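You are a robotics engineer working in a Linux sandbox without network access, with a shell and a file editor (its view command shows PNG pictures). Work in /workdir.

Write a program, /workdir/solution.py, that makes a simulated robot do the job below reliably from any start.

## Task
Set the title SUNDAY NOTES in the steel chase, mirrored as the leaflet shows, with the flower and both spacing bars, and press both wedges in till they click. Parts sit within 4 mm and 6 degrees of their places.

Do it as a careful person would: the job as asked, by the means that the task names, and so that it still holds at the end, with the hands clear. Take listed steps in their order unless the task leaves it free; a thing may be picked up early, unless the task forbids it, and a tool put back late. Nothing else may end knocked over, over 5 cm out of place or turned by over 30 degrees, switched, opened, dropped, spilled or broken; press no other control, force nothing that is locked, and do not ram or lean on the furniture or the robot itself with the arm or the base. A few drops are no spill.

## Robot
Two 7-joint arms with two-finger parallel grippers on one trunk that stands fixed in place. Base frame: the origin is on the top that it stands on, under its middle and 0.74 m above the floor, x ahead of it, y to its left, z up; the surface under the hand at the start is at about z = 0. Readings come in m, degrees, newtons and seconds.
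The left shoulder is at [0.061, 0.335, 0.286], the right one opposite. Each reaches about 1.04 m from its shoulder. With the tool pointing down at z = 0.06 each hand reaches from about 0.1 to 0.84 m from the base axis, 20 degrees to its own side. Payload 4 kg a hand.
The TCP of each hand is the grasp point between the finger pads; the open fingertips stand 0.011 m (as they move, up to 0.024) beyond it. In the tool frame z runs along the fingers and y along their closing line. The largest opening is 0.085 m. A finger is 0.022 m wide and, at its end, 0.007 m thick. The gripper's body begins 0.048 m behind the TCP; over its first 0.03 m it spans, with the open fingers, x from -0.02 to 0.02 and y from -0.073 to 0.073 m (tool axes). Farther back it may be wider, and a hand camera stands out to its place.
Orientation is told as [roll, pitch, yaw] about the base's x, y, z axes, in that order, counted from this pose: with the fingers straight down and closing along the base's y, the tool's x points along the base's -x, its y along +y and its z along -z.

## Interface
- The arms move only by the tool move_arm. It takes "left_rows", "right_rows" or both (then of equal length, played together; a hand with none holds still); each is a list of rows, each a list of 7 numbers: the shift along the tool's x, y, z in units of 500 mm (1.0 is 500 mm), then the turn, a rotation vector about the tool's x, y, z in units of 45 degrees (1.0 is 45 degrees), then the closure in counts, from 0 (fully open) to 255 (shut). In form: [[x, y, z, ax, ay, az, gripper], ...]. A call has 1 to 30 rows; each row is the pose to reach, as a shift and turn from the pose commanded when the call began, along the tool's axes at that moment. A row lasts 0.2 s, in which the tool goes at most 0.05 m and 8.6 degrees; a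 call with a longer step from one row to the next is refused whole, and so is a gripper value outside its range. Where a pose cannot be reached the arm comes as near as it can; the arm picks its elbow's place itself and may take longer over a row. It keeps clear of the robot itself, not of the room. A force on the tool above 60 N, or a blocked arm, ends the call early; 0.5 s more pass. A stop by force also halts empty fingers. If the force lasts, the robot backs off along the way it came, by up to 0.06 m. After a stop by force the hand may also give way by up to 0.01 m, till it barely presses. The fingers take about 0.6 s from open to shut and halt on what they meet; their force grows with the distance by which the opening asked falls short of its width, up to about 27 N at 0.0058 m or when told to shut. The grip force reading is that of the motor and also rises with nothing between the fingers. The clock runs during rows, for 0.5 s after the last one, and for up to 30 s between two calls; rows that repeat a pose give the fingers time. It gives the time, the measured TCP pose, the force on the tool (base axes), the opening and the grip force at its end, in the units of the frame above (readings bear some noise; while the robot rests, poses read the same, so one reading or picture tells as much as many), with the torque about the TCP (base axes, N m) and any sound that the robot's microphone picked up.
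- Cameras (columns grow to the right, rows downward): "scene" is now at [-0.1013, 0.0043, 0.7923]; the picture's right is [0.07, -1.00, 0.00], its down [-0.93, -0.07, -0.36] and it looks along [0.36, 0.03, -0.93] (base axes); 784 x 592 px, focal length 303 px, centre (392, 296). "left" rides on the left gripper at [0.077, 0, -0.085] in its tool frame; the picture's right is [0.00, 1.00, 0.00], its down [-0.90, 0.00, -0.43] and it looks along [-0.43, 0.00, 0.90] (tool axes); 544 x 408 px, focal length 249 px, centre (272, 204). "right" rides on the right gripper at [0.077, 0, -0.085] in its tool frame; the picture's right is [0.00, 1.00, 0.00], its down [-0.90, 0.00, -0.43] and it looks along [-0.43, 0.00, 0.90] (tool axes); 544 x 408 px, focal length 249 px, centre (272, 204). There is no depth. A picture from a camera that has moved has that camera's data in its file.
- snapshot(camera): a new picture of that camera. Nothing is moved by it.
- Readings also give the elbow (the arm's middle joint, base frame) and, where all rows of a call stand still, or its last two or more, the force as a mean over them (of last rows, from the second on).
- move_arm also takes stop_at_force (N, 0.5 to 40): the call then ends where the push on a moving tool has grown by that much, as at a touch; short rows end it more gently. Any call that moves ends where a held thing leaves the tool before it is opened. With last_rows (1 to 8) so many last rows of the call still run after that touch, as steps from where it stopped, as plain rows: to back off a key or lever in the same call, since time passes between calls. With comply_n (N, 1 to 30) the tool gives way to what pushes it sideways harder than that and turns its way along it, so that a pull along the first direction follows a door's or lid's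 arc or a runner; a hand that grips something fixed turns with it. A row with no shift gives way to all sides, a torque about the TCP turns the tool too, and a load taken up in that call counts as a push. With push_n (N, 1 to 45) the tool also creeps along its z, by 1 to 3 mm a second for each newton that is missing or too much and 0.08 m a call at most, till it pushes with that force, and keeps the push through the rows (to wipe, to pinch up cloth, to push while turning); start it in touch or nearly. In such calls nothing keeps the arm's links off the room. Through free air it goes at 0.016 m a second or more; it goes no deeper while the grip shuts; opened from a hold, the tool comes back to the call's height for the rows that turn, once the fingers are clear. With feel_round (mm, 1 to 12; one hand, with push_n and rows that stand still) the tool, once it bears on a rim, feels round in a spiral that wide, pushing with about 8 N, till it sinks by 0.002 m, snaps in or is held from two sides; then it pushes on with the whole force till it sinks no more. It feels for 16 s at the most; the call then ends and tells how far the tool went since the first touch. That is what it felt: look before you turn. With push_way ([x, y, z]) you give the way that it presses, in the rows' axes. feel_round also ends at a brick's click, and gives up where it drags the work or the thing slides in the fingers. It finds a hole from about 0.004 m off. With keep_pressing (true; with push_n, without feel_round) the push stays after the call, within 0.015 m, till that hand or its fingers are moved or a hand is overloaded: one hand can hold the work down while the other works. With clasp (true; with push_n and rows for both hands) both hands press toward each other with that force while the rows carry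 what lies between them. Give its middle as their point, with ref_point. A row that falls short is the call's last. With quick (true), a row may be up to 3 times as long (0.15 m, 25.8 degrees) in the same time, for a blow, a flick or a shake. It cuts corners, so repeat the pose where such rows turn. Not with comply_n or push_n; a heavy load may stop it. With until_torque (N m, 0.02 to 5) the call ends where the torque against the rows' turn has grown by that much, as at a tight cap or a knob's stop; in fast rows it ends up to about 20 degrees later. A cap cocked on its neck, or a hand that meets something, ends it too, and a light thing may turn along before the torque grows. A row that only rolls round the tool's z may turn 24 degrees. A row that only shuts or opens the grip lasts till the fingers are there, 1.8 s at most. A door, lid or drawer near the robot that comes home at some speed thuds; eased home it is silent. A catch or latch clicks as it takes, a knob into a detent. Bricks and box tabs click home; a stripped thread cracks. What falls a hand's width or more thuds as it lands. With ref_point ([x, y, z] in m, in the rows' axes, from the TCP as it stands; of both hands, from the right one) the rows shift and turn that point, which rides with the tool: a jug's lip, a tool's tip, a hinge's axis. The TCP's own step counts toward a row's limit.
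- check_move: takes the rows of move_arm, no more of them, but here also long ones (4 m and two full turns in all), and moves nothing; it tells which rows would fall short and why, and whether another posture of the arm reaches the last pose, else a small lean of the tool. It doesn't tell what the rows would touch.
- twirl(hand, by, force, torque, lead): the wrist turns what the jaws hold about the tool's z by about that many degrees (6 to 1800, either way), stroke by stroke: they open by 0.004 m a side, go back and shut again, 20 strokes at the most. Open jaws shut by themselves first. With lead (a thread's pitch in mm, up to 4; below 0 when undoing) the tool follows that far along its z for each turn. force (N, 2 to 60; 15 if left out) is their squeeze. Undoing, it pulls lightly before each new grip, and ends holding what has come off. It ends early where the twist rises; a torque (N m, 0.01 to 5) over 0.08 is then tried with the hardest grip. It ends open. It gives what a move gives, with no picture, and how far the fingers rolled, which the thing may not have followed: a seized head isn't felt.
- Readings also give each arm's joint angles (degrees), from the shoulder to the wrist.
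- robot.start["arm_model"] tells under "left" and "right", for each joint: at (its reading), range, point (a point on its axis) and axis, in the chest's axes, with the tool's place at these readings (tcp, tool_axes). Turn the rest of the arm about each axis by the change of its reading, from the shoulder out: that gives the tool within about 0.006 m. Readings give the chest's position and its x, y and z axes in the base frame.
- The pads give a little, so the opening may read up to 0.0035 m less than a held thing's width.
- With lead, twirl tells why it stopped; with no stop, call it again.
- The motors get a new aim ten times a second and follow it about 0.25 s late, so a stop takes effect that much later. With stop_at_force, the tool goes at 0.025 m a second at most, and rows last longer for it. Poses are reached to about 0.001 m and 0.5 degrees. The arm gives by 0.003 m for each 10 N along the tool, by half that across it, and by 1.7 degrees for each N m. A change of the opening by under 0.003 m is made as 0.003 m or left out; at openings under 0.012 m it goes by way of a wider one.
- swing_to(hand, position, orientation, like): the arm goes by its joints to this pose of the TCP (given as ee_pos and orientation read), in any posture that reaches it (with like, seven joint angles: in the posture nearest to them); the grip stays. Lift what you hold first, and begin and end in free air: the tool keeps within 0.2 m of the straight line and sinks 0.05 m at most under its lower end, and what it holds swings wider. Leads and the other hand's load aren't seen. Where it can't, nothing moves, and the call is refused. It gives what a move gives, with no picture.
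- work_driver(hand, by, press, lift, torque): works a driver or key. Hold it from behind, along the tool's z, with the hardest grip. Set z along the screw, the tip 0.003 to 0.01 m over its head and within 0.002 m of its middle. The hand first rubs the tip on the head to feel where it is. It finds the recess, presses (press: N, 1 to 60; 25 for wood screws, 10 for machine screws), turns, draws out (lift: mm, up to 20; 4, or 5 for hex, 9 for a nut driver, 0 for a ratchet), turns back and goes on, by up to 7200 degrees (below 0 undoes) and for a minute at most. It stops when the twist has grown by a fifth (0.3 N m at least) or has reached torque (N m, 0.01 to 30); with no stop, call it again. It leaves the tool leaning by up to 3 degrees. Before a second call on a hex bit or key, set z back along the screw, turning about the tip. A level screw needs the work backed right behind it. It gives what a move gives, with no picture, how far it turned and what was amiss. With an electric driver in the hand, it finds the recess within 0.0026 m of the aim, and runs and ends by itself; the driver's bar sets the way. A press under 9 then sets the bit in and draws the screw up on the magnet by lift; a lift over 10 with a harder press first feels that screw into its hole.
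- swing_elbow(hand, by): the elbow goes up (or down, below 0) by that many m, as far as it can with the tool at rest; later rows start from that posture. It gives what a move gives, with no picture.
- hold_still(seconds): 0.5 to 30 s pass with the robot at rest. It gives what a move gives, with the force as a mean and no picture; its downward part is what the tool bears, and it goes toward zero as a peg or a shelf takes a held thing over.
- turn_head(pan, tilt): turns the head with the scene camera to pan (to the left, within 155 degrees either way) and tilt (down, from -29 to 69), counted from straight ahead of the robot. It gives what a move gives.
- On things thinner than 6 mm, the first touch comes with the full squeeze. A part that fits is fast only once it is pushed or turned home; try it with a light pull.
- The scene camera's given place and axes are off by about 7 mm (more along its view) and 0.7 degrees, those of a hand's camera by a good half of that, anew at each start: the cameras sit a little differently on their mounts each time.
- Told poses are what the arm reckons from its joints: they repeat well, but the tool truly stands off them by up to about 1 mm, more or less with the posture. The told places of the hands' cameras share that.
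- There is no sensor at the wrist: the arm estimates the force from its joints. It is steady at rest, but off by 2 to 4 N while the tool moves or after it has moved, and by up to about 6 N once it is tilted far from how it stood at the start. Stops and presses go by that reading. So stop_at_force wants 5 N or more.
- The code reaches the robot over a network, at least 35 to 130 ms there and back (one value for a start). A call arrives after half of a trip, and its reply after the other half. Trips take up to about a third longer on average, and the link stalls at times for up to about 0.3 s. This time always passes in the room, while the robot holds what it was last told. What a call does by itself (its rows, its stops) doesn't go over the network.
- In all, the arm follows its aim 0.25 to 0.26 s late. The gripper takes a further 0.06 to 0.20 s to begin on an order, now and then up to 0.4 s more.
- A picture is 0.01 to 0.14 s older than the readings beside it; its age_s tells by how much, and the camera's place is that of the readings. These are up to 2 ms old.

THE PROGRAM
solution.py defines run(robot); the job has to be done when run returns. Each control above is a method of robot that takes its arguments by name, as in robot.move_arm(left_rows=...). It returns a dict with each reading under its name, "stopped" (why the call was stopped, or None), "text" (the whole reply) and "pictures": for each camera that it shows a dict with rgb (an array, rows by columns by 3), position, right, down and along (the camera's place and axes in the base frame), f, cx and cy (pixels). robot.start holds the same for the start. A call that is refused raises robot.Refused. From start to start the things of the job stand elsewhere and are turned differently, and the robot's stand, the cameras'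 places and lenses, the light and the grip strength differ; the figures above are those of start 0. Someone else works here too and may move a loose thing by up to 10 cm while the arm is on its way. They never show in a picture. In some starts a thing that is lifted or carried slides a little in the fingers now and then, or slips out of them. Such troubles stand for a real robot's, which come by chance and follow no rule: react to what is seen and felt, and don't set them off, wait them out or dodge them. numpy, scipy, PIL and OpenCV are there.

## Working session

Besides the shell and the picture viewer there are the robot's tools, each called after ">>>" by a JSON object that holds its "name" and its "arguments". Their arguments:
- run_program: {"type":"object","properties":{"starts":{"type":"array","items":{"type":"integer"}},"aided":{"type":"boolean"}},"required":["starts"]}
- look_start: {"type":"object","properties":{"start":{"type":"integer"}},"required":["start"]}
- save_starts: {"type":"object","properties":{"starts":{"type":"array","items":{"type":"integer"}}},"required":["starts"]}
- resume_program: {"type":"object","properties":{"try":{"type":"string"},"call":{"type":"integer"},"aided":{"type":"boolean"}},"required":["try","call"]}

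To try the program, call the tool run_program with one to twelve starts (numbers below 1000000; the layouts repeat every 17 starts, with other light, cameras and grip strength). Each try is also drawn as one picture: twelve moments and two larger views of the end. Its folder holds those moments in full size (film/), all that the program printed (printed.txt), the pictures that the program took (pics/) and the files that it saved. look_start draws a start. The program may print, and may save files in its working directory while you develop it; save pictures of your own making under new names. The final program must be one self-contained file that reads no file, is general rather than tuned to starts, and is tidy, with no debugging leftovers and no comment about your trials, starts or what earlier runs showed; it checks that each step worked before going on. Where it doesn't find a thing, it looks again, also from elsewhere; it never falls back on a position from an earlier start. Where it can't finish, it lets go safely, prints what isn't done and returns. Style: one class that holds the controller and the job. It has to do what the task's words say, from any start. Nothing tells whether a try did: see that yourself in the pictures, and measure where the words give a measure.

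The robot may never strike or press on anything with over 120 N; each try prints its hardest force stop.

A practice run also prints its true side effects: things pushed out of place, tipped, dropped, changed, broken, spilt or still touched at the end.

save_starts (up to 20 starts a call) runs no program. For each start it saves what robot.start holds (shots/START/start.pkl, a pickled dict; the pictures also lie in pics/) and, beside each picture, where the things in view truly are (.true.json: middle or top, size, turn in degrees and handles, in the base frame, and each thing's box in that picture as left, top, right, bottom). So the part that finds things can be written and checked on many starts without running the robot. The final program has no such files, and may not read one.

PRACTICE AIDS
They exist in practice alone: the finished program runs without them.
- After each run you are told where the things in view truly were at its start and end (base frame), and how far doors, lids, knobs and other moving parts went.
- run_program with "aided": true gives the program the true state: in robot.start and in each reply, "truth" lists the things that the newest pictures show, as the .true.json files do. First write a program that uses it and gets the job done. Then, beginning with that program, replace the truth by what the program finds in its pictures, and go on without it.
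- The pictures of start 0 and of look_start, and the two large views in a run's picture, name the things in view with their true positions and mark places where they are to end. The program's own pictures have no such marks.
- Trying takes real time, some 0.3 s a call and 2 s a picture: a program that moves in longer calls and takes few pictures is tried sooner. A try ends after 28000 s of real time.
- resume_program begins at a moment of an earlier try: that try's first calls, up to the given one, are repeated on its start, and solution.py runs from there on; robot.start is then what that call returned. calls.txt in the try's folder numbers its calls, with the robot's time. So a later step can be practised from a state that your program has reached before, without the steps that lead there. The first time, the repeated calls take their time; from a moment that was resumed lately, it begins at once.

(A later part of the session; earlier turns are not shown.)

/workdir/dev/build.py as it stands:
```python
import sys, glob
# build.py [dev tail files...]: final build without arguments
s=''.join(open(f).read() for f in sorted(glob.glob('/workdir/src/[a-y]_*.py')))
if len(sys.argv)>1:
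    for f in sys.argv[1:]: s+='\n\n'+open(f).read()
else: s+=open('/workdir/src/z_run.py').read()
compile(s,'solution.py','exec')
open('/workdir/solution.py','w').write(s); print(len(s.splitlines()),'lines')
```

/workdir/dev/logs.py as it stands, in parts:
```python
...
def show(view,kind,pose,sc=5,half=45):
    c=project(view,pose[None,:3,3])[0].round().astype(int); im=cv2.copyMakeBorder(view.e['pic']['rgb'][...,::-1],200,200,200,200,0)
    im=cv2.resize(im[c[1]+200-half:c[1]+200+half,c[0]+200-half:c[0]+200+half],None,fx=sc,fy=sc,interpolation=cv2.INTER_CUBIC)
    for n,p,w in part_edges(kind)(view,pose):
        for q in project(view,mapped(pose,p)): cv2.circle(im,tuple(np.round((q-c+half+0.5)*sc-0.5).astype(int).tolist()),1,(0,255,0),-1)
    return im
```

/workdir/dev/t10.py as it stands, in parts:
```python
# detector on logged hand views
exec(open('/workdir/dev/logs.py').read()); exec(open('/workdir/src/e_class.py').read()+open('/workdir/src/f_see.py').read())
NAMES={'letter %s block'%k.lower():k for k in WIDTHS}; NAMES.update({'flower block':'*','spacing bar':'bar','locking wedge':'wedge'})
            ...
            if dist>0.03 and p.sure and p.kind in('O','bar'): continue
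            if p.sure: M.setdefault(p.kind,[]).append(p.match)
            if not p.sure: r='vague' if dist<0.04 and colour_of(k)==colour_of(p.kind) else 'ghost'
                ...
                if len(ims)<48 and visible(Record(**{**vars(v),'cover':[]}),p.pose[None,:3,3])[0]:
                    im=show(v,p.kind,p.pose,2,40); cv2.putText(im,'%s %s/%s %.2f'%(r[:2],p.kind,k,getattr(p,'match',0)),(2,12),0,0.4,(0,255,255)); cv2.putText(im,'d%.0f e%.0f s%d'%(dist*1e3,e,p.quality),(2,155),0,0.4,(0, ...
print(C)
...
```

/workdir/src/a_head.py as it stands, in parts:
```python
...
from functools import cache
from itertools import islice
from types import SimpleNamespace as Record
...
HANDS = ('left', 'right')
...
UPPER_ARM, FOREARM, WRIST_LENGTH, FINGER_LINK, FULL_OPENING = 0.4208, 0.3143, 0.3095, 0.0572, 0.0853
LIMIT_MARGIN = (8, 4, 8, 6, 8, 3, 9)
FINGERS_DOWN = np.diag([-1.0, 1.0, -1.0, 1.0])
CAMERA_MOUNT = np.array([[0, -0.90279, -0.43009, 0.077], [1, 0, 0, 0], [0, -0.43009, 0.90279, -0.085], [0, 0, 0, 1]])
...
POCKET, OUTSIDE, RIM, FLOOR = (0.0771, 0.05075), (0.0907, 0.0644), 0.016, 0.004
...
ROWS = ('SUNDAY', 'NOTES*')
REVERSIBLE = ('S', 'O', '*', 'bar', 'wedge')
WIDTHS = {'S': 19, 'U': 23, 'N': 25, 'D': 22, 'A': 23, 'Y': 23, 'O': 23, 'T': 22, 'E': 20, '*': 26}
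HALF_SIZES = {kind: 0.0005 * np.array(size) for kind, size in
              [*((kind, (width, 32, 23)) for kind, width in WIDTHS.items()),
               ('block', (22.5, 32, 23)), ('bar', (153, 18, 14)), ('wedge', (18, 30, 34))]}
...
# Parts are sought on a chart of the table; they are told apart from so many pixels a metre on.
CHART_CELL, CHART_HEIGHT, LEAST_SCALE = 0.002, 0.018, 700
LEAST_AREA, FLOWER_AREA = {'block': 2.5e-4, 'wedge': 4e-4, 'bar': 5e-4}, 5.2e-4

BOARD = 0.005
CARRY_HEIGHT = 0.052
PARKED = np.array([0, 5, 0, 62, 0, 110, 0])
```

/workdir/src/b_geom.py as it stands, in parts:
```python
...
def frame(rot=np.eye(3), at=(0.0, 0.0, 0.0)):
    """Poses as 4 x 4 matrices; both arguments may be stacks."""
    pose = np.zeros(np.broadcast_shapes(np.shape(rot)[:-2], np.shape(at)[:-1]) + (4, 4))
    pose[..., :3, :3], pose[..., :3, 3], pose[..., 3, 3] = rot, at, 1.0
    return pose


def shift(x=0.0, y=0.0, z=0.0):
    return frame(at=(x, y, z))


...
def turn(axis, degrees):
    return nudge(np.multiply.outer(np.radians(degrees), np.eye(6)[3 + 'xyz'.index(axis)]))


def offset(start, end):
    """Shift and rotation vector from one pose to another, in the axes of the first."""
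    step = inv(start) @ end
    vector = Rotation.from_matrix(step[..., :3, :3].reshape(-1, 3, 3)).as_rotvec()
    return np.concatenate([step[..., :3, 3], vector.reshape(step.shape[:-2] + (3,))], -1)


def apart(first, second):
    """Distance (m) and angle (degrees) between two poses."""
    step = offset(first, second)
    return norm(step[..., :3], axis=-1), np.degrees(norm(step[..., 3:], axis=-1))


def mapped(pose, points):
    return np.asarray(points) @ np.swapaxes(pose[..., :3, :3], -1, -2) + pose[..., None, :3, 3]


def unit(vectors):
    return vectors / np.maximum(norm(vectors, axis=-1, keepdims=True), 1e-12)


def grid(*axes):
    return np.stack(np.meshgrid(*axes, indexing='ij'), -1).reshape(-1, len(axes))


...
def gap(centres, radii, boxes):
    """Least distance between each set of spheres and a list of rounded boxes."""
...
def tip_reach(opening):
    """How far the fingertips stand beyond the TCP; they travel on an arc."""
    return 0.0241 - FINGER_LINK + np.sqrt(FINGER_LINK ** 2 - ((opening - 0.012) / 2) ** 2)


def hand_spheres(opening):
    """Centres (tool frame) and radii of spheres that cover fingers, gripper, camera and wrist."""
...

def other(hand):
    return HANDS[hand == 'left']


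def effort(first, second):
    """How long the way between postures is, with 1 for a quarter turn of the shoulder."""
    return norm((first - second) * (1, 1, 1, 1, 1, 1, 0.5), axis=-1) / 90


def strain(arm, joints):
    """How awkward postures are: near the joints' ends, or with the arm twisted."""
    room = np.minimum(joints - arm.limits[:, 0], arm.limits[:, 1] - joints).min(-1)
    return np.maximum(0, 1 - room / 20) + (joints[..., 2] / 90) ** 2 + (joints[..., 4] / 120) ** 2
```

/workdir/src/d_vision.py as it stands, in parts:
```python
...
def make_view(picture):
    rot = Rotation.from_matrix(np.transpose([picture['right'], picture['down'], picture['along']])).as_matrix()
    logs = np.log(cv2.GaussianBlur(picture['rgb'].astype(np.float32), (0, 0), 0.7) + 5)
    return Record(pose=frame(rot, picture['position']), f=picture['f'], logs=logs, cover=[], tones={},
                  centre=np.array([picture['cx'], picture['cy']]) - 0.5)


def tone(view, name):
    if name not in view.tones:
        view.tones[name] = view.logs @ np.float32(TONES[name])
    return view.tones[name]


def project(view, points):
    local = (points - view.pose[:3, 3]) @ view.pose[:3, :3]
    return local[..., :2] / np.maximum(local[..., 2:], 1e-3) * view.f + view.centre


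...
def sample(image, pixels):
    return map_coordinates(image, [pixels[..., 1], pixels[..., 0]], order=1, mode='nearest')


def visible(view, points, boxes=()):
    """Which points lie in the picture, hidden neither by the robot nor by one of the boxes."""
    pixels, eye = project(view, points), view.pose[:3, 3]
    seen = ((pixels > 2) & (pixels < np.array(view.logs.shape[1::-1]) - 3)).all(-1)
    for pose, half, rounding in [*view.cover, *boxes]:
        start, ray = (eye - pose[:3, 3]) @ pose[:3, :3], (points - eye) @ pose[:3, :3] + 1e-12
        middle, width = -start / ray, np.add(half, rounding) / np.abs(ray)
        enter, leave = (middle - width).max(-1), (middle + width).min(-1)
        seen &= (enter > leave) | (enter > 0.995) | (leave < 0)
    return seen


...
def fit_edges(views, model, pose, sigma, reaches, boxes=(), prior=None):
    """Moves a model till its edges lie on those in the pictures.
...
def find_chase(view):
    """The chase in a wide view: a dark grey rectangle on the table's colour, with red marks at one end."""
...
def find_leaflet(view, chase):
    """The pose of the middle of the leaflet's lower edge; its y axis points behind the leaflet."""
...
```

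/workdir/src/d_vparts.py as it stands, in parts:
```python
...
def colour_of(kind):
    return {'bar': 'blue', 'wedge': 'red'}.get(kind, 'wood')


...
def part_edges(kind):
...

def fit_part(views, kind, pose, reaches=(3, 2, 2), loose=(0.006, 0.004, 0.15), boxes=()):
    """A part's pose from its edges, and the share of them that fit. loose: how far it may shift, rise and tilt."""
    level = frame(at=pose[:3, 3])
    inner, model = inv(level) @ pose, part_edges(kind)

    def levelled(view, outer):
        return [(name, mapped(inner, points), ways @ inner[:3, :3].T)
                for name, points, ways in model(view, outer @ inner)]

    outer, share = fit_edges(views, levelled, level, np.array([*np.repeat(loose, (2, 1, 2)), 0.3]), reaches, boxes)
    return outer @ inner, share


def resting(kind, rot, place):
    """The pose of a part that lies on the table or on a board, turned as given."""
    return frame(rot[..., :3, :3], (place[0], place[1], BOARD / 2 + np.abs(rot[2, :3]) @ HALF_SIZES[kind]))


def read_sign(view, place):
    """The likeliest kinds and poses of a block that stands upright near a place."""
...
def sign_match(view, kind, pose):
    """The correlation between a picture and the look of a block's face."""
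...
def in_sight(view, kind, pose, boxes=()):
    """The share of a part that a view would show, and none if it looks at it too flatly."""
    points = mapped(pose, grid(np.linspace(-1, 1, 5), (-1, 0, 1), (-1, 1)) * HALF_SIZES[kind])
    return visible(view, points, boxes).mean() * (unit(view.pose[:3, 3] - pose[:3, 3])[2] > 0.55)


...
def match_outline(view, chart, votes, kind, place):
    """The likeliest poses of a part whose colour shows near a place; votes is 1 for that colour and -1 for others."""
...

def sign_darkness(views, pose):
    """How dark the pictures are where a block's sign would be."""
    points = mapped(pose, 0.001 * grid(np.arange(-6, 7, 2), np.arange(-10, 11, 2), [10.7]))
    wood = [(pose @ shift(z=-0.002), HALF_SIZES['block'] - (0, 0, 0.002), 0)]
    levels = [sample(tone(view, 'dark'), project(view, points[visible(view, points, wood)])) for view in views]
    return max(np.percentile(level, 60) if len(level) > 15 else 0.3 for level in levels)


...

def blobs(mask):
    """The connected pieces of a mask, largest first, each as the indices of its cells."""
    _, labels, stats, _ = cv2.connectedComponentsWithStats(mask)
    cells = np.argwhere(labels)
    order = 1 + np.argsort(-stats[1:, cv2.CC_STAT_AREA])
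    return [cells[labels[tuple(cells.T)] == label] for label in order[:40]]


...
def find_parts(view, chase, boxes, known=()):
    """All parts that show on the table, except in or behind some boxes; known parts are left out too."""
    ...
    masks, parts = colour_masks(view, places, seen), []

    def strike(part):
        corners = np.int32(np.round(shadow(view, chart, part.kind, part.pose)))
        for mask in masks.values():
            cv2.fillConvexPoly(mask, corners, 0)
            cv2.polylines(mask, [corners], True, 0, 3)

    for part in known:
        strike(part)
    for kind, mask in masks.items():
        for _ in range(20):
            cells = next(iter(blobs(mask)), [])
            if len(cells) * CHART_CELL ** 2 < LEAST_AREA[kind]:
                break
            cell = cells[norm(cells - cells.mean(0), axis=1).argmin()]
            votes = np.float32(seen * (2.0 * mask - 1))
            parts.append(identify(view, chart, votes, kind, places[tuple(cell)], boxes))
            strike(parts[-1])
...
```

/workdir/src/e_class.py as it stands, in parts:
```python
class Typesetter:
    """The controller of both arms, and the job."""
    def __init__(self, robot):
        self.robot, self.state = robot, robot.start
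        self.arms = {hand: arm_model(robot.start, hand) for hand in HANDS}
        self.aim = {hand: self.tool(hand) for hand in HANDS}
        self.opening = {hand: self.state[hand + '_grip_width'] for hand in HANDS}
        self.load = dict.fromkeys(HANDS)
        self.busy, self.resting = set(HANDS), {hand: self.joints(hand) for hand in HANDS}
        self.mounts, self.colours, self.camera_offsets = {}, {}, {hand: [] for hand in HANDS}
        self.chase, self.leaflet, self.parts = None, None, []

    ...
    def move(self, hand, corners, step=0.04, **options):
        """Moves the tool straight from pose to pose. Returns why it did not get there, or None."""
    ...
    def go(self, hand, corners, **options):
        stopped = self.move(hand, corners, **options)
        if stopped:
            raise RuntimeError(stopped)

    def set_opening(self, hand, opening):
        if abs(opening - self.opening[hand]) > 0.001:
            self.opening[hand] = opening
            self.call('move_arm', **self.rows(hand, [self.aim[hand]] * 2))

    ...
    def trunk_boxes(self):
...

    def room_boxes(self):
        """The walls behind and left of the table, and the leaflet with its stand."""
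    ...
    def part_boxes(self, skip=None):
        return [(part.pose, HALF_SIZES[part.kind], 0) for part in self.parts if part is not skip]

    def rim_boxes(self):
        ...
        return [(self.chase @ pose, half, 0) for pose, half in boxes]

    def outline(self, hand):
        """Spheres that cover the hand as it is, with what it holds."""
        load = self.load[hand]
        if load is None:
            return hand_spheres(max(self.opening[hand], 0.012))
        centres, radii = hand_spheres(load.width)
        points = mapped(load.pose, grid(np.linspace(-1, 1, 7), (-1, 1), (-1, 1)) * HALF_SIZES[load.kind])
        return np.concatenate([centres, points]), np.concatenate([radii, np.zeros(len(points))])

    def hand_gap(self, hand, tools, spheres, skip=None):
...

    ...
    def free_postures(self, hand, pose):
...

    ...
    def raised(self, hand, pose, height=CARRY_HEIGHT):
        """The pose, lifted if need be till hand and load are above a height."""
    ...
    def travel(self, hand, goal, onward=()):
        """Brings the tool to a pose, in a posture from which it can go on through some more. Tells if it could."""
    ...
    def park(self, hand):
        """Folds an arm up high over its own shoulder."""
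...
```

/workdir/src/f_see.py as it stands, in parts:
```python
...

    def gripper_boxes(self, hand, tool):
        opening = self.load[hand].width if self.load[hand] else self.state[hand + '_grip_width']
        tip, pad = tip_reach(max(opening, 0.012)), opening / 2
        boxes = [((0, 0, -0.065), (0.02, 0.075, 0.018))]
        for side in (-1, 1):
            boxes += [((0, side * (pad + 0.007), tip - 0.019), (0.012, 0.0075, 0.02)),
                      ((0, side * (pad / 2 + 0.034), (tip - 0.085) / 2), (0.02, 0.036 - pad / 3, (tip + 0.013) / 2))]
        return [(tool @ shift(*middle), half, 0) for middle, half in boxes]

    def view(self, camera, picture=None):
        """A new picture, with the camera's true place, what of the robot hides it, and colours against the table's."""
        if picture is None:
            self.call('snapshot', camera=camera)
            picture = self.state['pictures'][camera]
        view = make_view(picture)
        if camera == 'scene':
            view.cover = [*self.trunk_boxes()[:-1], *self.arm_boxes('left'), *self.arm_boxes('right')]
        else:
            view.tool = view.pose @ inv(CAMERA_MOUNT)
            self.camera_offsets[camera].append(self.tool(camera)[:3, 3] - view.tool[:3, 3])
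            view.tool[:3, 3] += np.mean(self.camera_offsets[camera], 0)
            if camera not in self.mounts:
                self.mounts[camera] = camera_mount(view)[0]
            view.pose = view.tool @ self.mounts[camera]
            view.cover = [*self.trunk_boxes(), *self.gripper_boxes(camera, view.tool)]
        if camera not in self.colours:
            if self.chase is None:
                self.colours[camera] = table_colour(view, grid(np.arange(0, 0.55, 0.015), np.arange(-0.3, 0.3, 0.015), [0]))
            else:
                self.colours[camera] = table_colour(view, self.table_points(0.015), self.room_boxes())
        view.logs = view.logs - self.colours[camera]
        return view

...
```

```bash
cd /workdir && python - <<'E'
s=open('src/d_vparts.py').read()
a=s.index("def fit_part("); b=s.index("def resting(")
s=s[:a]+'''def looseness(pose, rise, tilt):
    """How far a resting part may stray along and about its own axes."""
    upright = np.abs(pose[2, :3]) > 0.7
    return np.concatenate([np.where(upright, rise, 0.006), np.where(upright, 0.3, tilt)])


def fit_part(views, kind, pose, sigma, boxes=(), starts=((0, 0, 0),)):
    """A part's pose from its edges and the share of them that fit, the best of some shifted first guesses."""
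    reach = max(3, round(0.003 * views[0].f / norm(views[0].pose[:3, 3] - pose[:3, 3])))
    fits = [fit_edges(views, part_edges(kind), shift(*start) @ pose, sigma, (reach, 3, 2, 2), boxes, pose)
            for start in starts]
    return max(fits, key=lambda fit: round(fit[1], 1))


def levelled(kind, pose):
    """The pose without tilts that are too small to tell."""
    up = np.where(np.abs(pose[2, :3]) * HALF_SIZES[kind] < 0.0013, 0, pose[2, :3])
    return pose @ frame(Rotation.align_vectors([pose[2, :3]], [up])[0].as_matrix())


'''+s[b:]
a=s.index("def sign_darkness("); b=s.index("def blobs(")
s=s[:a]+'''def inkiness(view, pose, points, boxes=()):
    """How much some points of a block look like its sign rather than like wood or the table."""
    points = mapped(pose, points)
    pixels = project(view, points[visible(view, points, boxes)])
    dark, wood, red = (sample(tone(view, name), pixels) for name in ('dark', 'wood', 'red'))
    return np.mean(((dark > 0.3) & (wood < 0.1)) | (red > 0.6)) if len(pixels) > 10 else 0.15


def identify(view, chart, votes, kind, place, boxes):
    """The part that shows near a place: its kind and pose, whether these are sure, and how good the view was."""
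    sight = view.pose[:3, 3] - place
    scale = view.f / norm(sight)

    def fitted(name, pose):
        pose, share = fit_part([view], name, pose, looseness(pose, 0.002, 0.1), boxes)
        match = sign_match(view, name, pose) if name in OUTLINES else share
        part = Record(kind=name, pose=pose, fits=share > 0.55 and match > 0.7, merit=match + share / 4,
                      quality=scale * unit(sight)[2] ** 2)
        part.sure = part.fits and in_sight(view, name, pose, boxes) > 0.85
        if name == 'block':
            face = 0.001 * grid(np.arange(-6, 7, 2), np.arange(-10, 11, 2), [10.7])
            part.merit += inkiness(view, pose, face, [(pose @ shift(z=-0.002), HALF_SIZES[name] - (0, 0, 0.002), 0)])
            part.sure &= part.quality > CLOSE_LOOK and inkiness(view, frame(at=pose[:3, 3]), face * (1, 0.6, 1)) < 0.2
        return part

    if scale < LEAST_SCALE:
        return Record(kind=kind, pose=match_outline(view, chart, votes, kind, place)[0], sure=False, quality=0)
    if kind == 'block':
        fits = [fit for fit in (fitted(*guess) for guess in read_sign(view, place)) if fit.fits]
        if fits:
            return max(fits, key=lambda fit: fit.merit)
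    poses = match_outline(view, chart, votes, kind, place)
    if kind != 'bar':
        poses += [pose @ turn('x', 180) for pose in poses if abs(pose[2, 2]) < 0.5]
    return max((fitted(kind, pose) for pose in poses), key=lambda fit: fit.merit)


'''+s[b:]
s=s.replace("""    for part in known:
        strike(part)
""","""    for part in known:
        strike(part)
""")
open('src/d_vparts.py','w').write(s)
s=open('src/a_head.py').read()
s=s.replace("CHART_CELL, CHART_HEIGHT, LEAST_SCALE = 0.002, 0.018, 700","CHART_CELL, CHART_HEIGHT, LEAST_SCALE, CLOSE_LOOK = 0.002, 0.018, 700, 1050")
open('src/a_head.py','w').write(s)
s=open('dev/t10.py').read()
s=s.replace("getattr(p,'match',0)","getattr(p,'merit',0)").replace("p.match","p.merit")
s=s.replace("            if p.sure: M","            if p.kind=='block' and p.sure: print('block',k,t['tilt'],round(dist*1e3),p.pose[:3,2].round(2),round(p.merit,2),round(p.quality)); continue\n            if p.sure: M")
open('dev/t10.py','w').write(s)
E
python dev/t10.py 1 | sed 's/np.float64//g;s/np.int64//g' | cut -c1-250
```

```text
block S 90 0 [-0.23 -0.97 -0.  ] 2.22 2398
block S 90 1 [-0.25 -0.97  0.01] 1.82 1509
Counter({'ok': 387, 'vague': 291, 'views': 263, 'time': 86.62914109230042, 'ghost': 27, 'vague near': (14), 'WRONG': 4, 'WRONG near': (1)})
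{'S': (50, (0.88), 1.05), '*': (22, (0.92), 1.07), 'Y': (25, (1.01), 1.1), 'T': (43, (0.89), 1.1), 'bar': (9, (1.03), 1.22), 'N': (41, (0.94), 1.11), 'wedge': (63, (0.91), 1.23), 'D': (16, (0.96), 1.11), 'E': (23, (0.93), 1.05), 'O': (23, (0.96), 1.1
```

```bash
cd /workdir && cat > src/c_plan.py <<'E'


# ---------------------------------------------------------------- places and grasps

def slots():
    """Kind and pose (chase frame) of every part, in the leaflet's order."""
    places, wedges = [], []
    for letters, y in zip(ROWS, (POCKET[1] - 0.016, POCKET[1] - 0.066)):
        x = POCKET[0]
        for kind in letters:
            places.append((kind, shift(x - HALF_SIZES[kind][0], y, FLOOR + HALF_SIZES[kind][2])))
            x -= 2 * HALF_SIZES[kind][0]
        places.append(('bar', shift(0, y - 0.025, FLOOR + HALF_SIZES['bar'][2])))
        wedges.append(('wedge', shift((x - POCKET[0]) / 2, y, FLOOR + HALF_SIZES['wedge'][2])))
    return places + wedges


SLOTS = slots()
QUARTER_TURNS = frame(np.round(Rotation.create_group('O').as_matrix()))


def corners_of(kind, pose):
    return mapped(pose, grid(np.linspace(-1, 1, 7), (-1, 1), (-1, 1)) * HALF_SIZES[kind])


def face_up(part):
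    return part.pose[2, 2] > 0.7


def grasps_on(kind, box, leans, low, limit=0.011, cost=0.0):
    """Grasps that close along the y axis of a frame in a part, with the tool leaning towards its x axis.

    The fingers' lowest corner is `low` above the part's bottom, and their tips no farther than `limit` along x.
    """
    half = np.abs(box[:3, :3].T) @ HALF_SIZES[kind]
    for lean in leans:
        dip = FINGER_WIDTH / 2 * np.sin(np.radians(lean))
        tips = box @ shift(min(dip, limit), 0, low - half[2] + abs(dip)) @ turn('y', -lean)
        for spin in (0, 180):
            pose = tips @ turn('z', spin) @ FINGERS_DOWN @ shift(z=-tip_reach(2 * half[1]))
            yield Record(pose=pose, width=2 * half[1], box=box, cost=cost + abs(lean) / 40)


def setting_grasps(kind, slot):
    """Grasps with which the fingers stay clear of the rim and of the neighbours when a part goes into its slot."""
    leans, beside = (0, 10, -10, 20, -20), HALF_SIZES[kind][0] - FINGER_WIDTH / 2 - 0.001
    low = 0.013 if slot[1, 3] > 0 else 0.0148
    if kind == 'bar':
        leans, low, beside = leans[:3], BAR_GRIP, -0.0715
    elif kind == 'wedge':
        low = 0.019
    grasps = list(grasps_on(kind, np.eye(4), leans, low, beside))
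    for grasp in grasps:
        grasp.cost += 0.7 * (kind == 'bar' and grasp.pose[0, 0] < 0)
    return grasps


def moving_grasps(kind, pose):
    """Grasps for taking a part from where it lies to somewhere better, askew ones included."""
    grasps = []
    for box in QUARTER_TURNS[np.argsort(-(pose @ QUARTER_TURNS)[:, 2, 2])[:4]]:
        half = np.abs(box[:3, :3].T) @ HALF_SIZES[kind]
        if half[1] < 0.03:
            deep = max(LOWEST_TIPS, 2 * half[2] - 0.016)
            grasps += grasps_on(kind, box, (0, 15, 30, 45, 60), deep)
            grasps += grasps_on(kind, box, (0, 15), 2 * half[2] - 0.007, cost=0.6)
            for skew in (12, -12, 24, -24):
                for grasp in grasps_on(kind, box, (45, 60), deep, cost=1 + abs(skew) / 12):
                    grasp.pose = box @ turn('z', skew) @ inv(box) @ grasp.pose
                    grasps.append(grasp)
    return grasps


def rolling_grasps(kind, pose):
    """Grasps with which a part can be rolled by a quarter turn, towards standing face up."""
    grasps = []
    for box in QUARTER_TURNS[np.argsort(-(pose @ QUARTER_TURNS)[:, 2, 2])[:4]]:
        half = np.abs(box[:3, :3].T) @ HALF_SIZES[kind]
        if half[1] < 0.03 and (box[2, 0] < -0.5 or (box[2, 2] < -0.5 and abs(box[1, 1]) > 0.5)):
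            for lean in (35, 55):
                limit = half[0] - LOWEST_TIPS - FINGER_WIDTH / 2 * np.cos(np.radians(lean))
                grasps += grasps_on(kind, box, [lean], LOWEST_TIPS, limit)
    return grasps


def squared(part_in_tool):
    """How a part lies in the hand once the fingers have centred it and turned it parallel to themselves."""
    across = part_in_tool[:3, np.abs(part_in_tool[1, :3]).argmax()]
    rot = Rotation.align_vectors([(0, np.sign(across[1]), 0)], [across])[0].as_matrix()
    return frame(rot @ part_in_tool[:3, :3], part_in_tool[:3, 3] * (1, 0, 1))


def way_in(kind):
    """A part's way into its slot (slot frame): down at some distance, then against the far and the right side."""
    if kind == 'wedge':
        return [shift(z=0.03), shift(z=0.024), shift(z=0.001)]
    if kind != 'bar':
        return [shift(*place) for place in 0.001 * np.array([
            (-5, -4, 33), (-5, -4, 20), (-5, -4, 1), (-5, 0.9, 1), (0.9, 0.4, 1), (0.1, 0, 0.8)])]

    def lying(x, y, left, right):
        slope = np.degrees(np.arcsin((left - right) / 153))
        return shift(*0.001 * np.array([x, y, (left + right) / 2])) @ turn('y', slope)

    return [lying(-3, -4, 36, 36), lying(-3, -4, 26, 26), lying(-3, -4, 15, 15), lying(-3, 0.3, 15, 15),
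            lying(-3, -0.2, 15, 1), lying(0.6, -0.2, 15, 1), lying(0.8, -0.2, 6.5, 1)]
E
cat >> src/f_see.py <<'E'

    def measure_chase(self, view, boxes=()):
        """Places the chase as this hand sees it."""
        chase, share = fit_edges([view], chase_edges, self.chase, np.array([0.004, 0.004, 0.001, 0.002, 0.002, 0.02]),
                                 (8, 5, 3, 2, 2), [*self.part_boxes(), *boxes])
        if share < 0.4:
            raise RuntimeError('the chase is not where it was')
        self.chase = shift(*chase[:2, 3], np.clip(chase[2, 3], -0.002, 0.002)) @ turn('z', yaw_of(chase))

    def notice(self, view):
        """Brings the list of loose parts up to date with a picture."""
        boxes = self.room_boxes()
        found, old = find_parts(view, self.chase, boxes, self.seated_parts()), list(self.parts)
        for new in sorted(found, key=lambda part: not part.sure):
            alike = [part for part in (old if new.sure else self.parts) if colour_of(part.kind) == colour_of(new.kind)]
            twin = min(alike, key=lambda part: distance_to(part, new), default=None)
            if twin is None or distance_to(twin, new) > (0.004 if twin.sure and new.sure else 0.022):
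                self.parts.append(Record(**vars(new), looks=0))
                continue
            old = [part for part in old if part is not twin]
            if (new.sure, 1.25 * new.quality) >= (twin.sure, twin.quality):
                vars(twin).update(vars(new))
        hiding = [*boxes, *[(part.pose, HALF_SIZES[part.kind], 0) for part in [*found, *self.seated_parts()]]]
        for part in old:
            poses = [shift(*step) @ part.pose for step in grid(*[(-0.012, 0.012)] * 2, [0])]
            near = view.f / norm(view.pose[:3, 3] - part.pose[:3, 3]) > LEAST_SCALE
            if min(in_sight(view, part.kind, pose, boxes) for pose in poses) > 0.9:
                if near or (part.sure and in_sight(view, part.kind, part.pose, hiding) > 0.9):
                    self.parts = [kept for kept in self.parts if kept is not part]

    def look_at(self, kind, pose, distances=(0.17, 0.22), hands=HANDS):
        """Brings a hand's camera over a thing, as straight above it as may be. Returns the view, or None."""
        yaw, lean, slant, distance = grid(np.arange(0, 360, 30), (0, 15, -15, 30, -30, 45, 60), (8, 22, 33), distances).T
        sight = distance[:, None] * np.c_[-np.sin(np.radians(slant)), 0 * slant, np.cos(np.radians(slant))]
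        tools = frame(at=pose[:3, 3]) @ turn('z', yaw) @ FINGERS_DOWN @ turn('y', lean) \
            @ frame(at=-CAMERA_MOUNT[:3, 3] - sight)
        costs = ((lean - slant) / 25) ** 2 + np.abs(lean) / 60 + 8 * distance + slant / 60
        choices = []
        for hand in hands:
            clear = self.hand_gap(hand, tools, hand_spheres(FULL_OPENING)) > 0.012
            fine = (index for index in np.argsort(costs) if clear[index] and len(self.free_postures(hand, tools[index]))
                    and self.would_show(hand, tools[index], kind, pose))
            choices += [(costs[index] + self.toil(hand, tools[index]), hand, index) for index in islice(fine, 30)]
        for _, hand, index in sorted(choices)[:8]:
            self.opening[hand] = FULL_OPENING
            if self.travel(hand, tools[index]):
                return self.view(hand)
        return None

    def would_show(self, hand, tool, kind, pose):
        view = Record(pose=tool @ CAMERA_MOUNT, **self.lenses[hand], cover=gripper_boxes(tool, FULL_OPENING))
        boxes = [*self.trunk_boxes(), *self.room_boxes()]
        return all(in_sight(view, kind, shift(*step) @ pose, boxes) > 0.9 for step in grid(*[(-0.008, 0.008)] * 2, [0]))

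    def examine(self, part):
        """Takes a close look at a part; another one, if that has not helped before."""
        part.looks += 1
        distances = ((0.17, 0.22), (0.2, 0.26), (0.15,))[part.looks % 3 - 1]
        view = self.look_at(part.kind, part.pose, distances) or self.look_at('block', part.pose)
        if view:
            self.notice(view)

    def survey(self):
        """Looks over the table with the head, both arms being out of the way."""
        for hand in HANDS:
            self.park(hand)
        view = self.view('scene')
        view.pose = self.chase @ inv(self.scene_chase) @ view.pose
        self.notice(view)
        return view

    def comb(self):
        """Looks over the whole table with the hands' cameras, one place at a time, the least seen first."""
        places = mapped(self.chase, grid(np.arange(-0.6, 0.61, 0.15), np.arange(-0.28, 0.36, 0.12), [0.01]))
        while len(places):
            hidden = ~visible(self.overview, places, self.room_boxes())
            place = places[(norm(places - self.chase[:3, 3], axis=1) - 0.3 * hidden).argmin()]
            view = self.look_at('block', shift(*place), (0.26, 0.3))
            left = norm(places - place, axis=1) > 0.01
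            if view:
                self.notice(view)
                left &= np.array([in_sight(view, 'bar', shift(*spot)) < 1 for spot in places])
                yield
            places = places[left]
E
cat > src/g_hands.py <<'E'

    # ------------------------------------------------------------ taking and putting down

    def toil(self, hand, tool):
        """How much work it is to bring the tool to a pose; infinite where the arm cannot get there."""
        joints = self.free_postures(hand, tool)
        work = effort(self.joints(hand), joints) / 2 + strain(self.arms[hand], joints)
        return work.min(initial=np.inf) + 0.4 * (other(hand) in self.busy)

    def holds(self, part, pose, grasps):
        """The grasps with which a hand can take a part that lies at a pose, the best first."""
        poses = [pose, pose @ turn('z', 180)] if part.kind in REVERSIBLE and pose[2, 2] > 0.7 else [pose]
        choices = []
        for hand, pose, grasp in product(HANDS, poses, grasps):
            tool = pose @ grasp.pose
            toil = self.toil(hand, tool)
            if toil == np.inf or not len(self.free_postures(hand, tool @ HOVER)):
                continue
            for spare, cost in ((0.016, 0), (0.008, 1)):
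                way = np.array([tool, tool @ shift(z=-0.015), tool @ HOVER, tool @ STANDOFF])
                if self.hand_gap(hand, way, hand_spheres(grasp.width + spare), part).min() > 0.0002:
                    choices.append(Record(hand=hand, pose=pose, grasp=grasp, opening=grasp.width + spare,
                                          cost=grasp.cost + cost + toil))
                    break
        return sorted(choices, key=lambda hold: hold.cost)

    def can_put(self, hand, part, width, tools):
        return self.hand_gap(hand, np.array(tools), hand_spheres(width + 0.004), part).min() > 0 \
            and all(len(self.free_postures(hand, tool)) for tool in (tools[0], tools[-1]))

    def take(self, part, hold):
        """Measures a part in two pictures, grips it and lifts it. Tells if it was as planned for."""
        hand, kind, grasp = hold.hand, part.kind, hold.grasp
        tool = hold.pose @ grasp.pose
        self.opening[hand] = hold.opening
        if not self.travel(hand, tool @ STANDOFF, [tool @ HOVER, tool]):
            raise RuntimeError(f'no way to the {kind}')
        self.go(hand, [self.aim[hand]] * (abs(self.state[hand + '_grip_width'] - hold.opening) > 0.003))
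        views, before = [self.view(hand)], part.pose
        self.notice(views[0])
        twins = (part.pose, part.pose @ turn('z', 180))[:1 + (kind in REVERSIBLE or kind == 'block')]
        pose = min(twins, key=lambda twin: apart(hold.pose, twin)[1])
        if part.kind != kind or not any(part is known for known in self.parts) or apart(hold.pose, pose)[1] > 12:
            return False
        boxes = [*self.part_boxes(part), *self.rim_boxes()]
        starts = grid(*[(0, -0.003, 0.003)] * 2, [0]) if part.pose is before else [(0, 0, 0)]
        pose = fit_part(views, kind, pose, looseness(pose, 0.002, 0.05), boxes, starts)[0]
        self.go(hand, [levelled(kind, pose) @ grasp.pose @ HOVER])
        views.append(self.view(hand))
        pose = fit_part(views, kind, pose, looseness(pose, 0.004, 0.15), boxes)[0]
        pose, share = fit_part(views, kind, levelled(kind, pose), looseness(pose, 0.004, 1e-4), boxes)
        if share < 0.5:
            part.sure, part.quality = False, 0
            return False
        part.pose = pose = shift(z=max(0, -0.001 - corners_of(kind, pose)[:, 2].min())) @ pose
        tool = pose @ grasp.pose
        part.sure, part.quality = False, 0
        self.go(hand, [tool @ shift(z=-0.03)])
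        self.go(hand, [tool], step=0.005, stop_at_force=12)
        self.set_opening(hand, 0)
        self.load[hand] = Record(kind=kind, width=grasp.width, pose=squared(inv(self.tool(hand)) @ pose))
        self.check_grip(hand)
        self.parts = [known for known in self.parts if known is not part]
        self.go(hand, [shift(z=0.015) @ self.aim[hand]], step=0.008)
        self.check_grip(hand)
        return True

    def holding(self, hand):
        return -0.0055 < self.state[hand + '_grip_width'] - self.load[hand].width < 0.0045

    def check_grip(self, hand):
        if not self.holding(hand):
            raise RuntimeError(f'the {self.load[hand].kind} is not in the {hand} hand')

    def let_go(self, hand, spare):
        """Opens the fingers, draws them back and tells where the part was left."""
        load = self.load[hand]
        pose, self.load[hand] = self.tool(hand) @ load.pose, None
        self.set_opening(hand, load.width + spare)
        self.go(hand, [self.aim[hand] @ shift(z=-0.02)], step=0.01)
        return pose

    def free_spots(self, kind, skip=None):
        """Poses on the bare table with room for a part and a hand around them, the handiest first."""
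        size = HALF_SIZES[kind] * (1, 1, 0) if kind == 'bar' else np.array([0.017, 0.017, 0])
        choices = grid(np.arange(-0.4, 0.41, 0.025), np.arange(-0.25, 0.21, 0.025), [0], np.arange(0, 360, 30))
        spots = self.chase @ frame(at=choices[:, :3]) @ turn('z', choices[:, 3])
        points = mapped(spots, grid(np.linspace(-1, 1, 5), (-1, 1), [0]) * (size + (0.012, 0.012, 0)))
        pixels = project(self.overview, points)
        bare = visible(self.overview, points) & (np.abs(sample(tone(self.overview, 'blue'), pixels) - 0) < 0.13)
        boxes = [*self.part_boxes(skip), *self.rim_boxes(), (self.chase, (*POCKET, RIM), 0)]
        room = np.minimum(gap(points, 0, boxes), gap(points, 0.05, [*self.trunk_boxes(), *self.room_boxes()]))
        reach = np.array([norm(spots[:, :2, 3] - arm.points[1, :2], axis=1) for arm in self.arms.values()])
        awkward = np.maximum(0, np.abs(reach - 0.47) - 0.1)
        costs = norm(choices[:, :2], axis=1) + 4 * awkward.min(0) + awkward.max(0) - 4 * np.minimum(room, 0.04)
        fine = bare.all(1) & (room > 0.012)
        return spots[fine], costs[fine]

    def put_aside(self, hand, rests, wanted=lambda pose: True):
        """Puts the load on a free spot, turned like one of some rotations, such that the pose is a wanted one."""
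        load = self.load[hand]
        for pose in islice(self.spots_for(hand, load, rests, None, wanted), 6):
            tool = pose @ inv(load.pose)
            if self.travel(hand, shift(z=0.025) @ tool, [tool]):
                self.check_grip(hand)
                self.go(hand, [shift(z=0.008) @ tool])
                self.move(hand, [shift(z=-0.001) @ tool], step=0.002, stop_at_force=8)
                self.check_grip(hand)
                self.parts.append(Record(kind=load.kind, pose=pose, sure=False, quality=0, looks=0))
                self.let_go(hand, 0.016)
                return
        raise RuntimeError(f'no room to put the {load.kind} down')

    def spots_for(self, hand, load, rest, skip, wanted, start=None):
        """Poses on free spots, with a part's frame `rest` level, at which a hand can leave its load."""
        start = self.aim[hand] if start is None else start
        spots, costs = self.free_spots(load.kind, skip)
        poses = spots @ shift(z=np.abs(rest[:3, 2]) @ HALF_SIZES[load.kind]) @ inv(rest)
        tools = poses @ inv(load.pose)
        wrists = norm(tools[:, :3, 3] - WRIST_LENGTH * tools[:, :3, 2] - self.arms[hand].points[1], axis=1)
        costs = costs + apart(start, tools)[1] / 900 + 2 * np.maximum(0, np.abs(wrists - 0.5) - 0.13)
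        fine = (poses[index] for index in np.argsort(costs)[:400]
                if self.can_put(hand, skip, load.width + 0.012, [shift(z=0.025) @ tools[index], tools[index] @ HOVER,
                                                                 tools[index]]))
        return (pose for pose in islice(fine, 40) if wanted(pose))
E
cat > src/h_job.py <<'E'

    # ------------------------------------------------------------ the job

    def seated_parts(self):
        return [Record(kind=kind, pose=self.chase @ slot) for kind, slot in SLOTS[:self.seated]]

    def setting_holds(self, part, pose):
        """The ways to take a part such that it can go straight into the next slot of its kind."""
        kind, slot = next(entry for entry in SLOTS[self.seated:] if entry[0] == part.kind)
        way = self.chase @ slot @ np.array(way_in(kind))[[0, -1]]
        choices = [hold for hold in self.holds(part, pose, setting_grasps(kind, slot))
                   if self.can_put(hold.hand, part, hold.grasp.width, way @ hold.grasp.pose)]
        return sorted(choices, key=lambda hold: hold.cost + self.toil(hold.hand, way[0] @ hold.grasp.pose) / 2)

    def handy(self, part, pose):
        """Whether a part that lay at a pose could be set, or else rolled, from there."""
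        if pose[2, 2] < 0.7:
            return bool(self.holds(part, pose, rolling_grasps(part.kind, pose)))
        return part.kind == 'block' or bool(self.setting_holds(part, pose))

    def rearrange(self, part):
        """Puts a part on a free spot from where it can be set; one that is not face up is rolled if it can be."""
        plans = [(hold, np.eye(4)) for hold in self.holds(part, part.pose, moving_grasps(part.kind, part.pose))]
        if not face_up(part):
            rolls = self.holds(part, part.pose, rolling_grasps(part.kind, part.pose))
            plans = [(hold, turn('y', -90)) for hold in rolls] + plans
        for wanted in (lambda pose: self.handy(part, pose), lambda pose: True):
            for hold, roll in plans[:12]:
                load = Record(kind=part.kind, width=hold.grasp.width, pose=squared(inv(hold.grasp.pose)))
                rest, start = hold.grasp.box @ roll, hold.pose @ hold.grasp.pose
                if next(self.spots_for(hold.hand, load, rest, part, wanted, start), None) is not None:
                    if self.take(part, hold):
                        self.put_aside(hold.hand, rest, wanted)
                    return
        raise RuntimeError(f'no hand can take the {part.kind}')

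    def measure_load(self, hand, view):
        """Finds how the part lies in the fingers now."""
        load = self.load[hand]
        pose = view.tool @ load.pose
        starts = [pose[:3, :3] @ step for step in grid((0, -0.003, 0.003), [0], (0, -0.004))]
        pose, share = fit_part([view], load.kind, pose, np.array([0.003, 0.0007, 0.001, 0.01, 0.1, 0.01]), (), starts)
        if share < 0.45:
            raise RuntimeError(f'the {load.kind} has shifted in the hand')
        load.pose = inv(view.tool) @ pose

    def set_part(self, hand):
        """Carries the load into the next slot."""
        kind, slot = SLOTS[self.seated]
        load, way = self.load[hand], np.array(way_in(kind))
        tools = self.chase @ slot @ way @ inv(load.pose)
        if not self.travel(hand, tools[0], tools[-1:]):
            raise RuntimeError(f'no way to the slot of the {kind}')
        self.check_grip(hand)
        view = self.view(hand)
        self.measure_load(hand, view)
        self.measure_chase(view, [(view.tool @ load.pose, HALF_SIZES[kind], 0.001)])
        tools = self.chase @ slot @ way @ inv(load.pose)
        self.go(hand, tools[1:2])
        self.go(hand, tools[2:], step=0.003, stop_at_force=20)
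        self.check_grip(hand)
        self.let_go(hand, 0.005)
        self.go(hand, [shift(z=0.02) @ self.aim[hand]])
        self.seated += 1

    def choose(self, kind):
        """A loose part of a kind, or a block that lies so that its sign does not show."""
        searches = chain([None], self.searches())
        for _ in searches:
            while True:
                sure = [part for part in self.parts if part.sure and part.kind == kind]
                vague = [part for part in self.parts if not part.sure and part.looks < 3
                         and colour_of(part.kind) == colour_of(kind)]
                if sure:
                    return min(sure, key=lambda part: (not face_up(part), apart(self.chase, part.pose)[0]))
                if not vague:
                    break
                here = next((self.aim[hand] for hand in self.busy), self.chase)
                self.examine(min(vague, key=lambda part: (part.looks, part.kind != kind, apart(here, part.pose)[0])))
            for part in self.parts:
                if part.sure and part.kind == 'block' and kind in OUTLINES:
                    return part
        raise RuntimeError(f'the {kind} is nowhere to be seen')

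    def searches(self):
        yield self.survey()
        yield from self.comb()

    def advance(self):
        """Does the next thing that has to be done."""
        kind = SLOTS[self.seated][0]
        bed = [(self.chase, (*OUTSIDE, 1), 0)]
        strays = [part for part in self.parts if gap(corners_of(part.kind, part.pose), 0, bed) < 0.008
                  and (part.sure or part.looks < 3)]
        part = strays[0] if strays else self.choose(kind)
        if not part.sure or (part.quality < CLOSE_LOOK and not face_up(part) and part.looks < 2):
            return self.examine(part)
        holds = self.setting_holds(part, part.pose) if part.kind == kind and face_up(part) and len(strays) < 2 else []
        if not holds:
            self.rearrange(part)
        elif self.take(part, holds[0]):
            self.set_part(holds[0].hand)

    def recover(self):
        """After a mishap: gets the hand clear and empty, and notes where a lost part may lie."""
        for hand in self.busy:
            self.aim[hand], load = self.tool(hand), self.load[hand]
            if load and not self.holding(hand):
                pose = resting(load.kind, np.eye(4), (self.aim[hand] @ load.pose)[:3, 3])
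                self.parts.append(Record(kind=load.kind, pose=pose, sure=False, quality=0, looks=0))
                self.load[hand] = None
                self.set_opening(hand, load.width + 0.008)
            self.move(hand, [self.raised(hand, self.aim[hand])], step=0.015)
            if self.load[hand]:
                up = (self.aim[hand] @ load.pose @ QUARTER_TURNS)[:, 2, 2]
                self.put_aside(hand, QUARTER_TURNS[up.argmax()])

    def get_bearings(self):
        """Finds the chase and the leaflet, calibrates the cameras and looks over the table."""
        pictures = self.robot.start['pictures']
        view = self.view('scene', pictures['scene'])
        self.chase = find_chase(view)
        self.leaflet = find_leaflet(view, self.chase)[0]
        for hand in HANDS:
            self.view(hand, pictures[hand])
        for hand in HANDS:
            self.park(hand)
        self.overview = self.view('scene')
        self.chase = self.scene_chase = find_chase(self.overview)
        self.leaflet = find_leaflet(self.overview, self.chase)[0]
        view = self.look_at('bar', self.chase, (0.24, 0.28))
        self.chase = find_chase(view)
        self.measure_chase(view)
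        correction = self.chase @ inv(self.scene_chase)
        self.leaflet, self.overview.pose = correction @ self.leaflet, correction @ self.overview.pose
        self.notice(self.overview)
        self.notice(view)

    def work(self):
        self.get_bearings()
        mishaps = 0
        for _ in range(150):
            if self.seated == len(SLOTS) or mishaps > 12:
                break
            try:
                self.advance()
            except (RuntimeError, self.robot.Refused) as trouble:
                print('Trouble:', trouble)
                mishaps += 1
                self.recover()
        for hand in HANDS:
            self.park(hand)
E
cat > src/z_run.py <<'E'


def run(robot):
    Typesetter(robot).work()
E
python - <<'E'
import re
s=open('src/a_head.py').read()
s=s.replace("from itertools import islice","from itertools import chain, islice, product")
s=s.replace("LIMIT_MARGIN =","FINGER_WIDTH = 0.022\nLIMIT_MARGIN =")
s=s.replace("BOARD = 0.005\n","BOARD, LOWEST_TIPS, BAR_GRIP = 0.005, 0.0062, 0.007\n")
open('src/a_head.py','w').write(s)
s=open('src/b_geom.py').read()
s=s.replace("def mapped(","def yaw_of(pose):\n    return np.degrees(np.arctan2(pose[1, 0], pose[0, 0]))\n\n\ndef mapped(")
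s=s.replace("def other(hand):",'''def gripper_boxes(tool, opening):
    """What of the gripper may hide things from its camera."""
    tip, pad = tip_reach(max(opening, 0.012)), opening / 2
    boxes = [((0, 0, -0.065), (0.02, 0.075, 0.018))]
    for side in (-1, 1):
        boxes += [((0, side * (pad + 0.0075), tip - 0.019), (0.012, 0.0075, 0.02)),
                  ((0, side * (pad / 2 + 0.034), (tip - 0.085) / 2), (0.02, 0.036 - pad / 3, (tip + 0.013) / 2))]
    return [(tool @ shift(*middle), half, 0) for middle, half in boxes]


def other(hand):''')
open('src/b_geom.py','w').write(s)
s=open('src/c_plan.py').read()
s=s.replace("QUARTER_TURNS = ","HOVER, STANDOFF = shift(z=-0.045), shift(-0.03, 0, -0.085)\nQUARTER_TURNS = ")
s=s.replace("def face_up(",'''def distance_to(part, new):
    """How far the middle of a new part lies outside a known one."""
    return gap(new.pose[None, :3, 3], 0, [(part.pose, HALF_SIZES[part.kind], 0)])


def face_up(''')
open('src/c_plan.py','w').write(s)
s=open('src/f_see.py').read()
a=s.index("    def gripper_boxes"); b=s.index("    def view(")
s=s[:a]+s[b:]
s=s.replace("            view.cover = [*self.trunk_boxes(), *self.gripper_boxes(camera, view.tool)]\n","""            opening = self.load[camera].width if self.load[camera] else self.state[camera + '_grip_width']
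            view.cover = [*self.trunk_boxes(), *gripper_boxes(view.tool, opening)]
""")
s=s.replace("        view = make_view(picture)\n","        view = make_view(picture)\n        self.lenses[camera] = {'f': view.f, 'centre': view.centre, 'size': view.size}\n")
open('src/f_see.py','w').write(s)
s=open('src/d_vision.py').read()
s=s.replace("centre=np.array([picture['cx'], picture['cy']]) - 0.5)","centre=np.array([picture['cx'], picture['cy']]) - 0.5, size=np.array(logs.shape[1::-1]))")
s=s.replace("np.array(view.logs.shape[1::-1]) - 3","view.size - 3")
open('src/d_vision.py','w').write(s)
s=open('src/e_class.py').read()
s=s.replace("self.mounts, self.colours, self.camera_offsets = {}, {}, {hand: [] for hand in HANDS}","self.lenses, self.mounts, self.colours, self.camera_offsets = {}, {}, {}, {hand: [] for hand in HANDS}")
s=s.replace("self.chase, self.leaflet, self.parts = None, None, []","self.chase = self.scene_chase = self.leaflet = self.overview = None\n        self.parts, self.seated = [], 0")
s=s.replace("for part in self.parts if part is not skip]","for part in [*self.parts, *self.seated_parts()] if part is not skip]")
s=s.replace("return [(part.pose, HALF_SIZES[part.kind], 0) for part in [*self.parts, *self.seated_parts()] if part is not skip]","parts = [*self.parts, *self.seated_parts()]\n        return [(part.pose, HALF_SIZES[part.kind], 0) for part in parts if part is not skip]")
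s=s.replace("points = mapped(load.pose, grid(np.linspace(-1, 1, 7), (-1, 1), (-1, 1)) * HALF_SIZES[load.kind])","points = corners_of(load.kind, load.pose)")
open('src/e_class.py','w').write(s)
E
cat > dev/trace.py <<'E'
import pickle, time, traceback, os
np.set_printoptions(suppress=True,linewidth=200,precision=1)
NAMES={'letter %s block'%k.lower():k for k in WIDTHS}; NAMES.update({'flower block':'*','spacing bar':'bar','locking wedge':'wedge'})
LOG=open('trace.txt','w')
def log(*a): print(*a,file=LOG,flush=True)
class Dev(Typesetter):
    n=0; views=[]
    def t(self): return '%4.0f'%self.state['time_s']
    def call(self,name,**k):
        r=super().call(name,**k)
        extra={key:v for key,v in self.state.items() if 'sound' in key or 'hear' in key}
        if r or extra: log(self.t(),'   !',name,r,extra)
        for key in extra: del self.state[key]
        return r
    def view(self,camera,picture=None):
        v=super().view(camera,picture)
        if picture is None: self.n+=1; picture=self.state['pictures'][camera]
        v.n=self.n
        pickle.dump(dict(pic=picture,pose=v.pose,tool=getattr(v,'tool',None),cover=v.cover,colour=self.colours[camera],chase=self.chase,leaflet=self.leaflet,seated=self.seated,parts=self.parts,load=self.load,camera=camera),open('v%03d.pkl'%self.n,'wb'))
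        return v
    def rel(self,pose): return (inv(self.chase)@pose)[:3,3]*1e3
    def notice(self,view):
        super().notice(view); log(self.t(),'  v%d:'%view.n,' '.join(p.kind+('' if p.sure else '?') for p in self.parts))
    def examine(self,part):
        log(self.t(),'examine',part.kind,self.rel(part.pose),part.looks); super().examine(part)
    def swing(self,hand,stops):
        t=self.state['time_s']; super().swing(hand,stops); log(self.t(),'  swing',hand,'%.0f s'%(self.state['time_s']-t))
    def take(self,part,hold):
        g=hold.pose@hold.grasp.pose
        log(self.t(),'take',part.kind,hold.hand,self.rel(part.pose),'lean %.0f cost %.1f'%(np.degrees(np.arccos(-g[2,2])),hold.cost))
        r=super().take(part,hold)
        log(self.t(),'  taken',r,'v%d'%self.n,part.pose[:3,3]*1e3,'tilt %.1f'%np.degrees(np.arccos(np.abs(part.pose[2,:3]).max())),'width %.1f'%(1e3*self.state[hold.hand+'_grip_width'])); return r
    def put_aside(self,hand,*a):
        super().put_aside(hand,*a); log(self.t(),'  put aside',self.rel(self.parts[-1].pose))
    def measure_load(self,hand,view):
        a=self.load[hand].pose; super().measure_load(hand,view); o=offset(a,self.load[hand].pose); log(self.t(),'  v%d load moved'%view.n,o[:3]*1e3,np.degrees(o[3:]))
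    def measure_chase(self,view,*b):
        a=self.chase; super().measure_chase(view,*b); o=offset(a,self.chase); log(self.t(),'  v%d chase moved'%view.n,o[:3]*1e3,'%.2f'%np.degrees(o[5]))
    def let_go(self,hand,spare):
        f=np.array(self.state[hand+'_force']); p=super().let_go(hand,spare); o=offset(self.chase@SLOTS[self.seated][1],p)
        if norm(o[:3])<0.02: log(self.t(),'  let go',o[:3]*1e3,np.degrees(o[3:]),'force',f@self.chase[:3,:3])
        return p
    def recover(self):
        log(self.t(),'TROUBLE',traceback.format_exc().splitlines()[-1],[l.split()[-1] for l in traceback.format_exc().splitlines() if l.startswith('  File')][1:]); super().recover()
def run(robot):
    d=Dev(robot)
    try: d.work()
    except Exception: log(traceback.format_exc()); print(traceback.format_exc()[-600:])
    print('seated',d.seated,'time',d.t(),'pictures',d.n,'cpu %.0f'%time.process_time())
E
python dev/build.py dev/trace.py
```

```text
1521 lines
```

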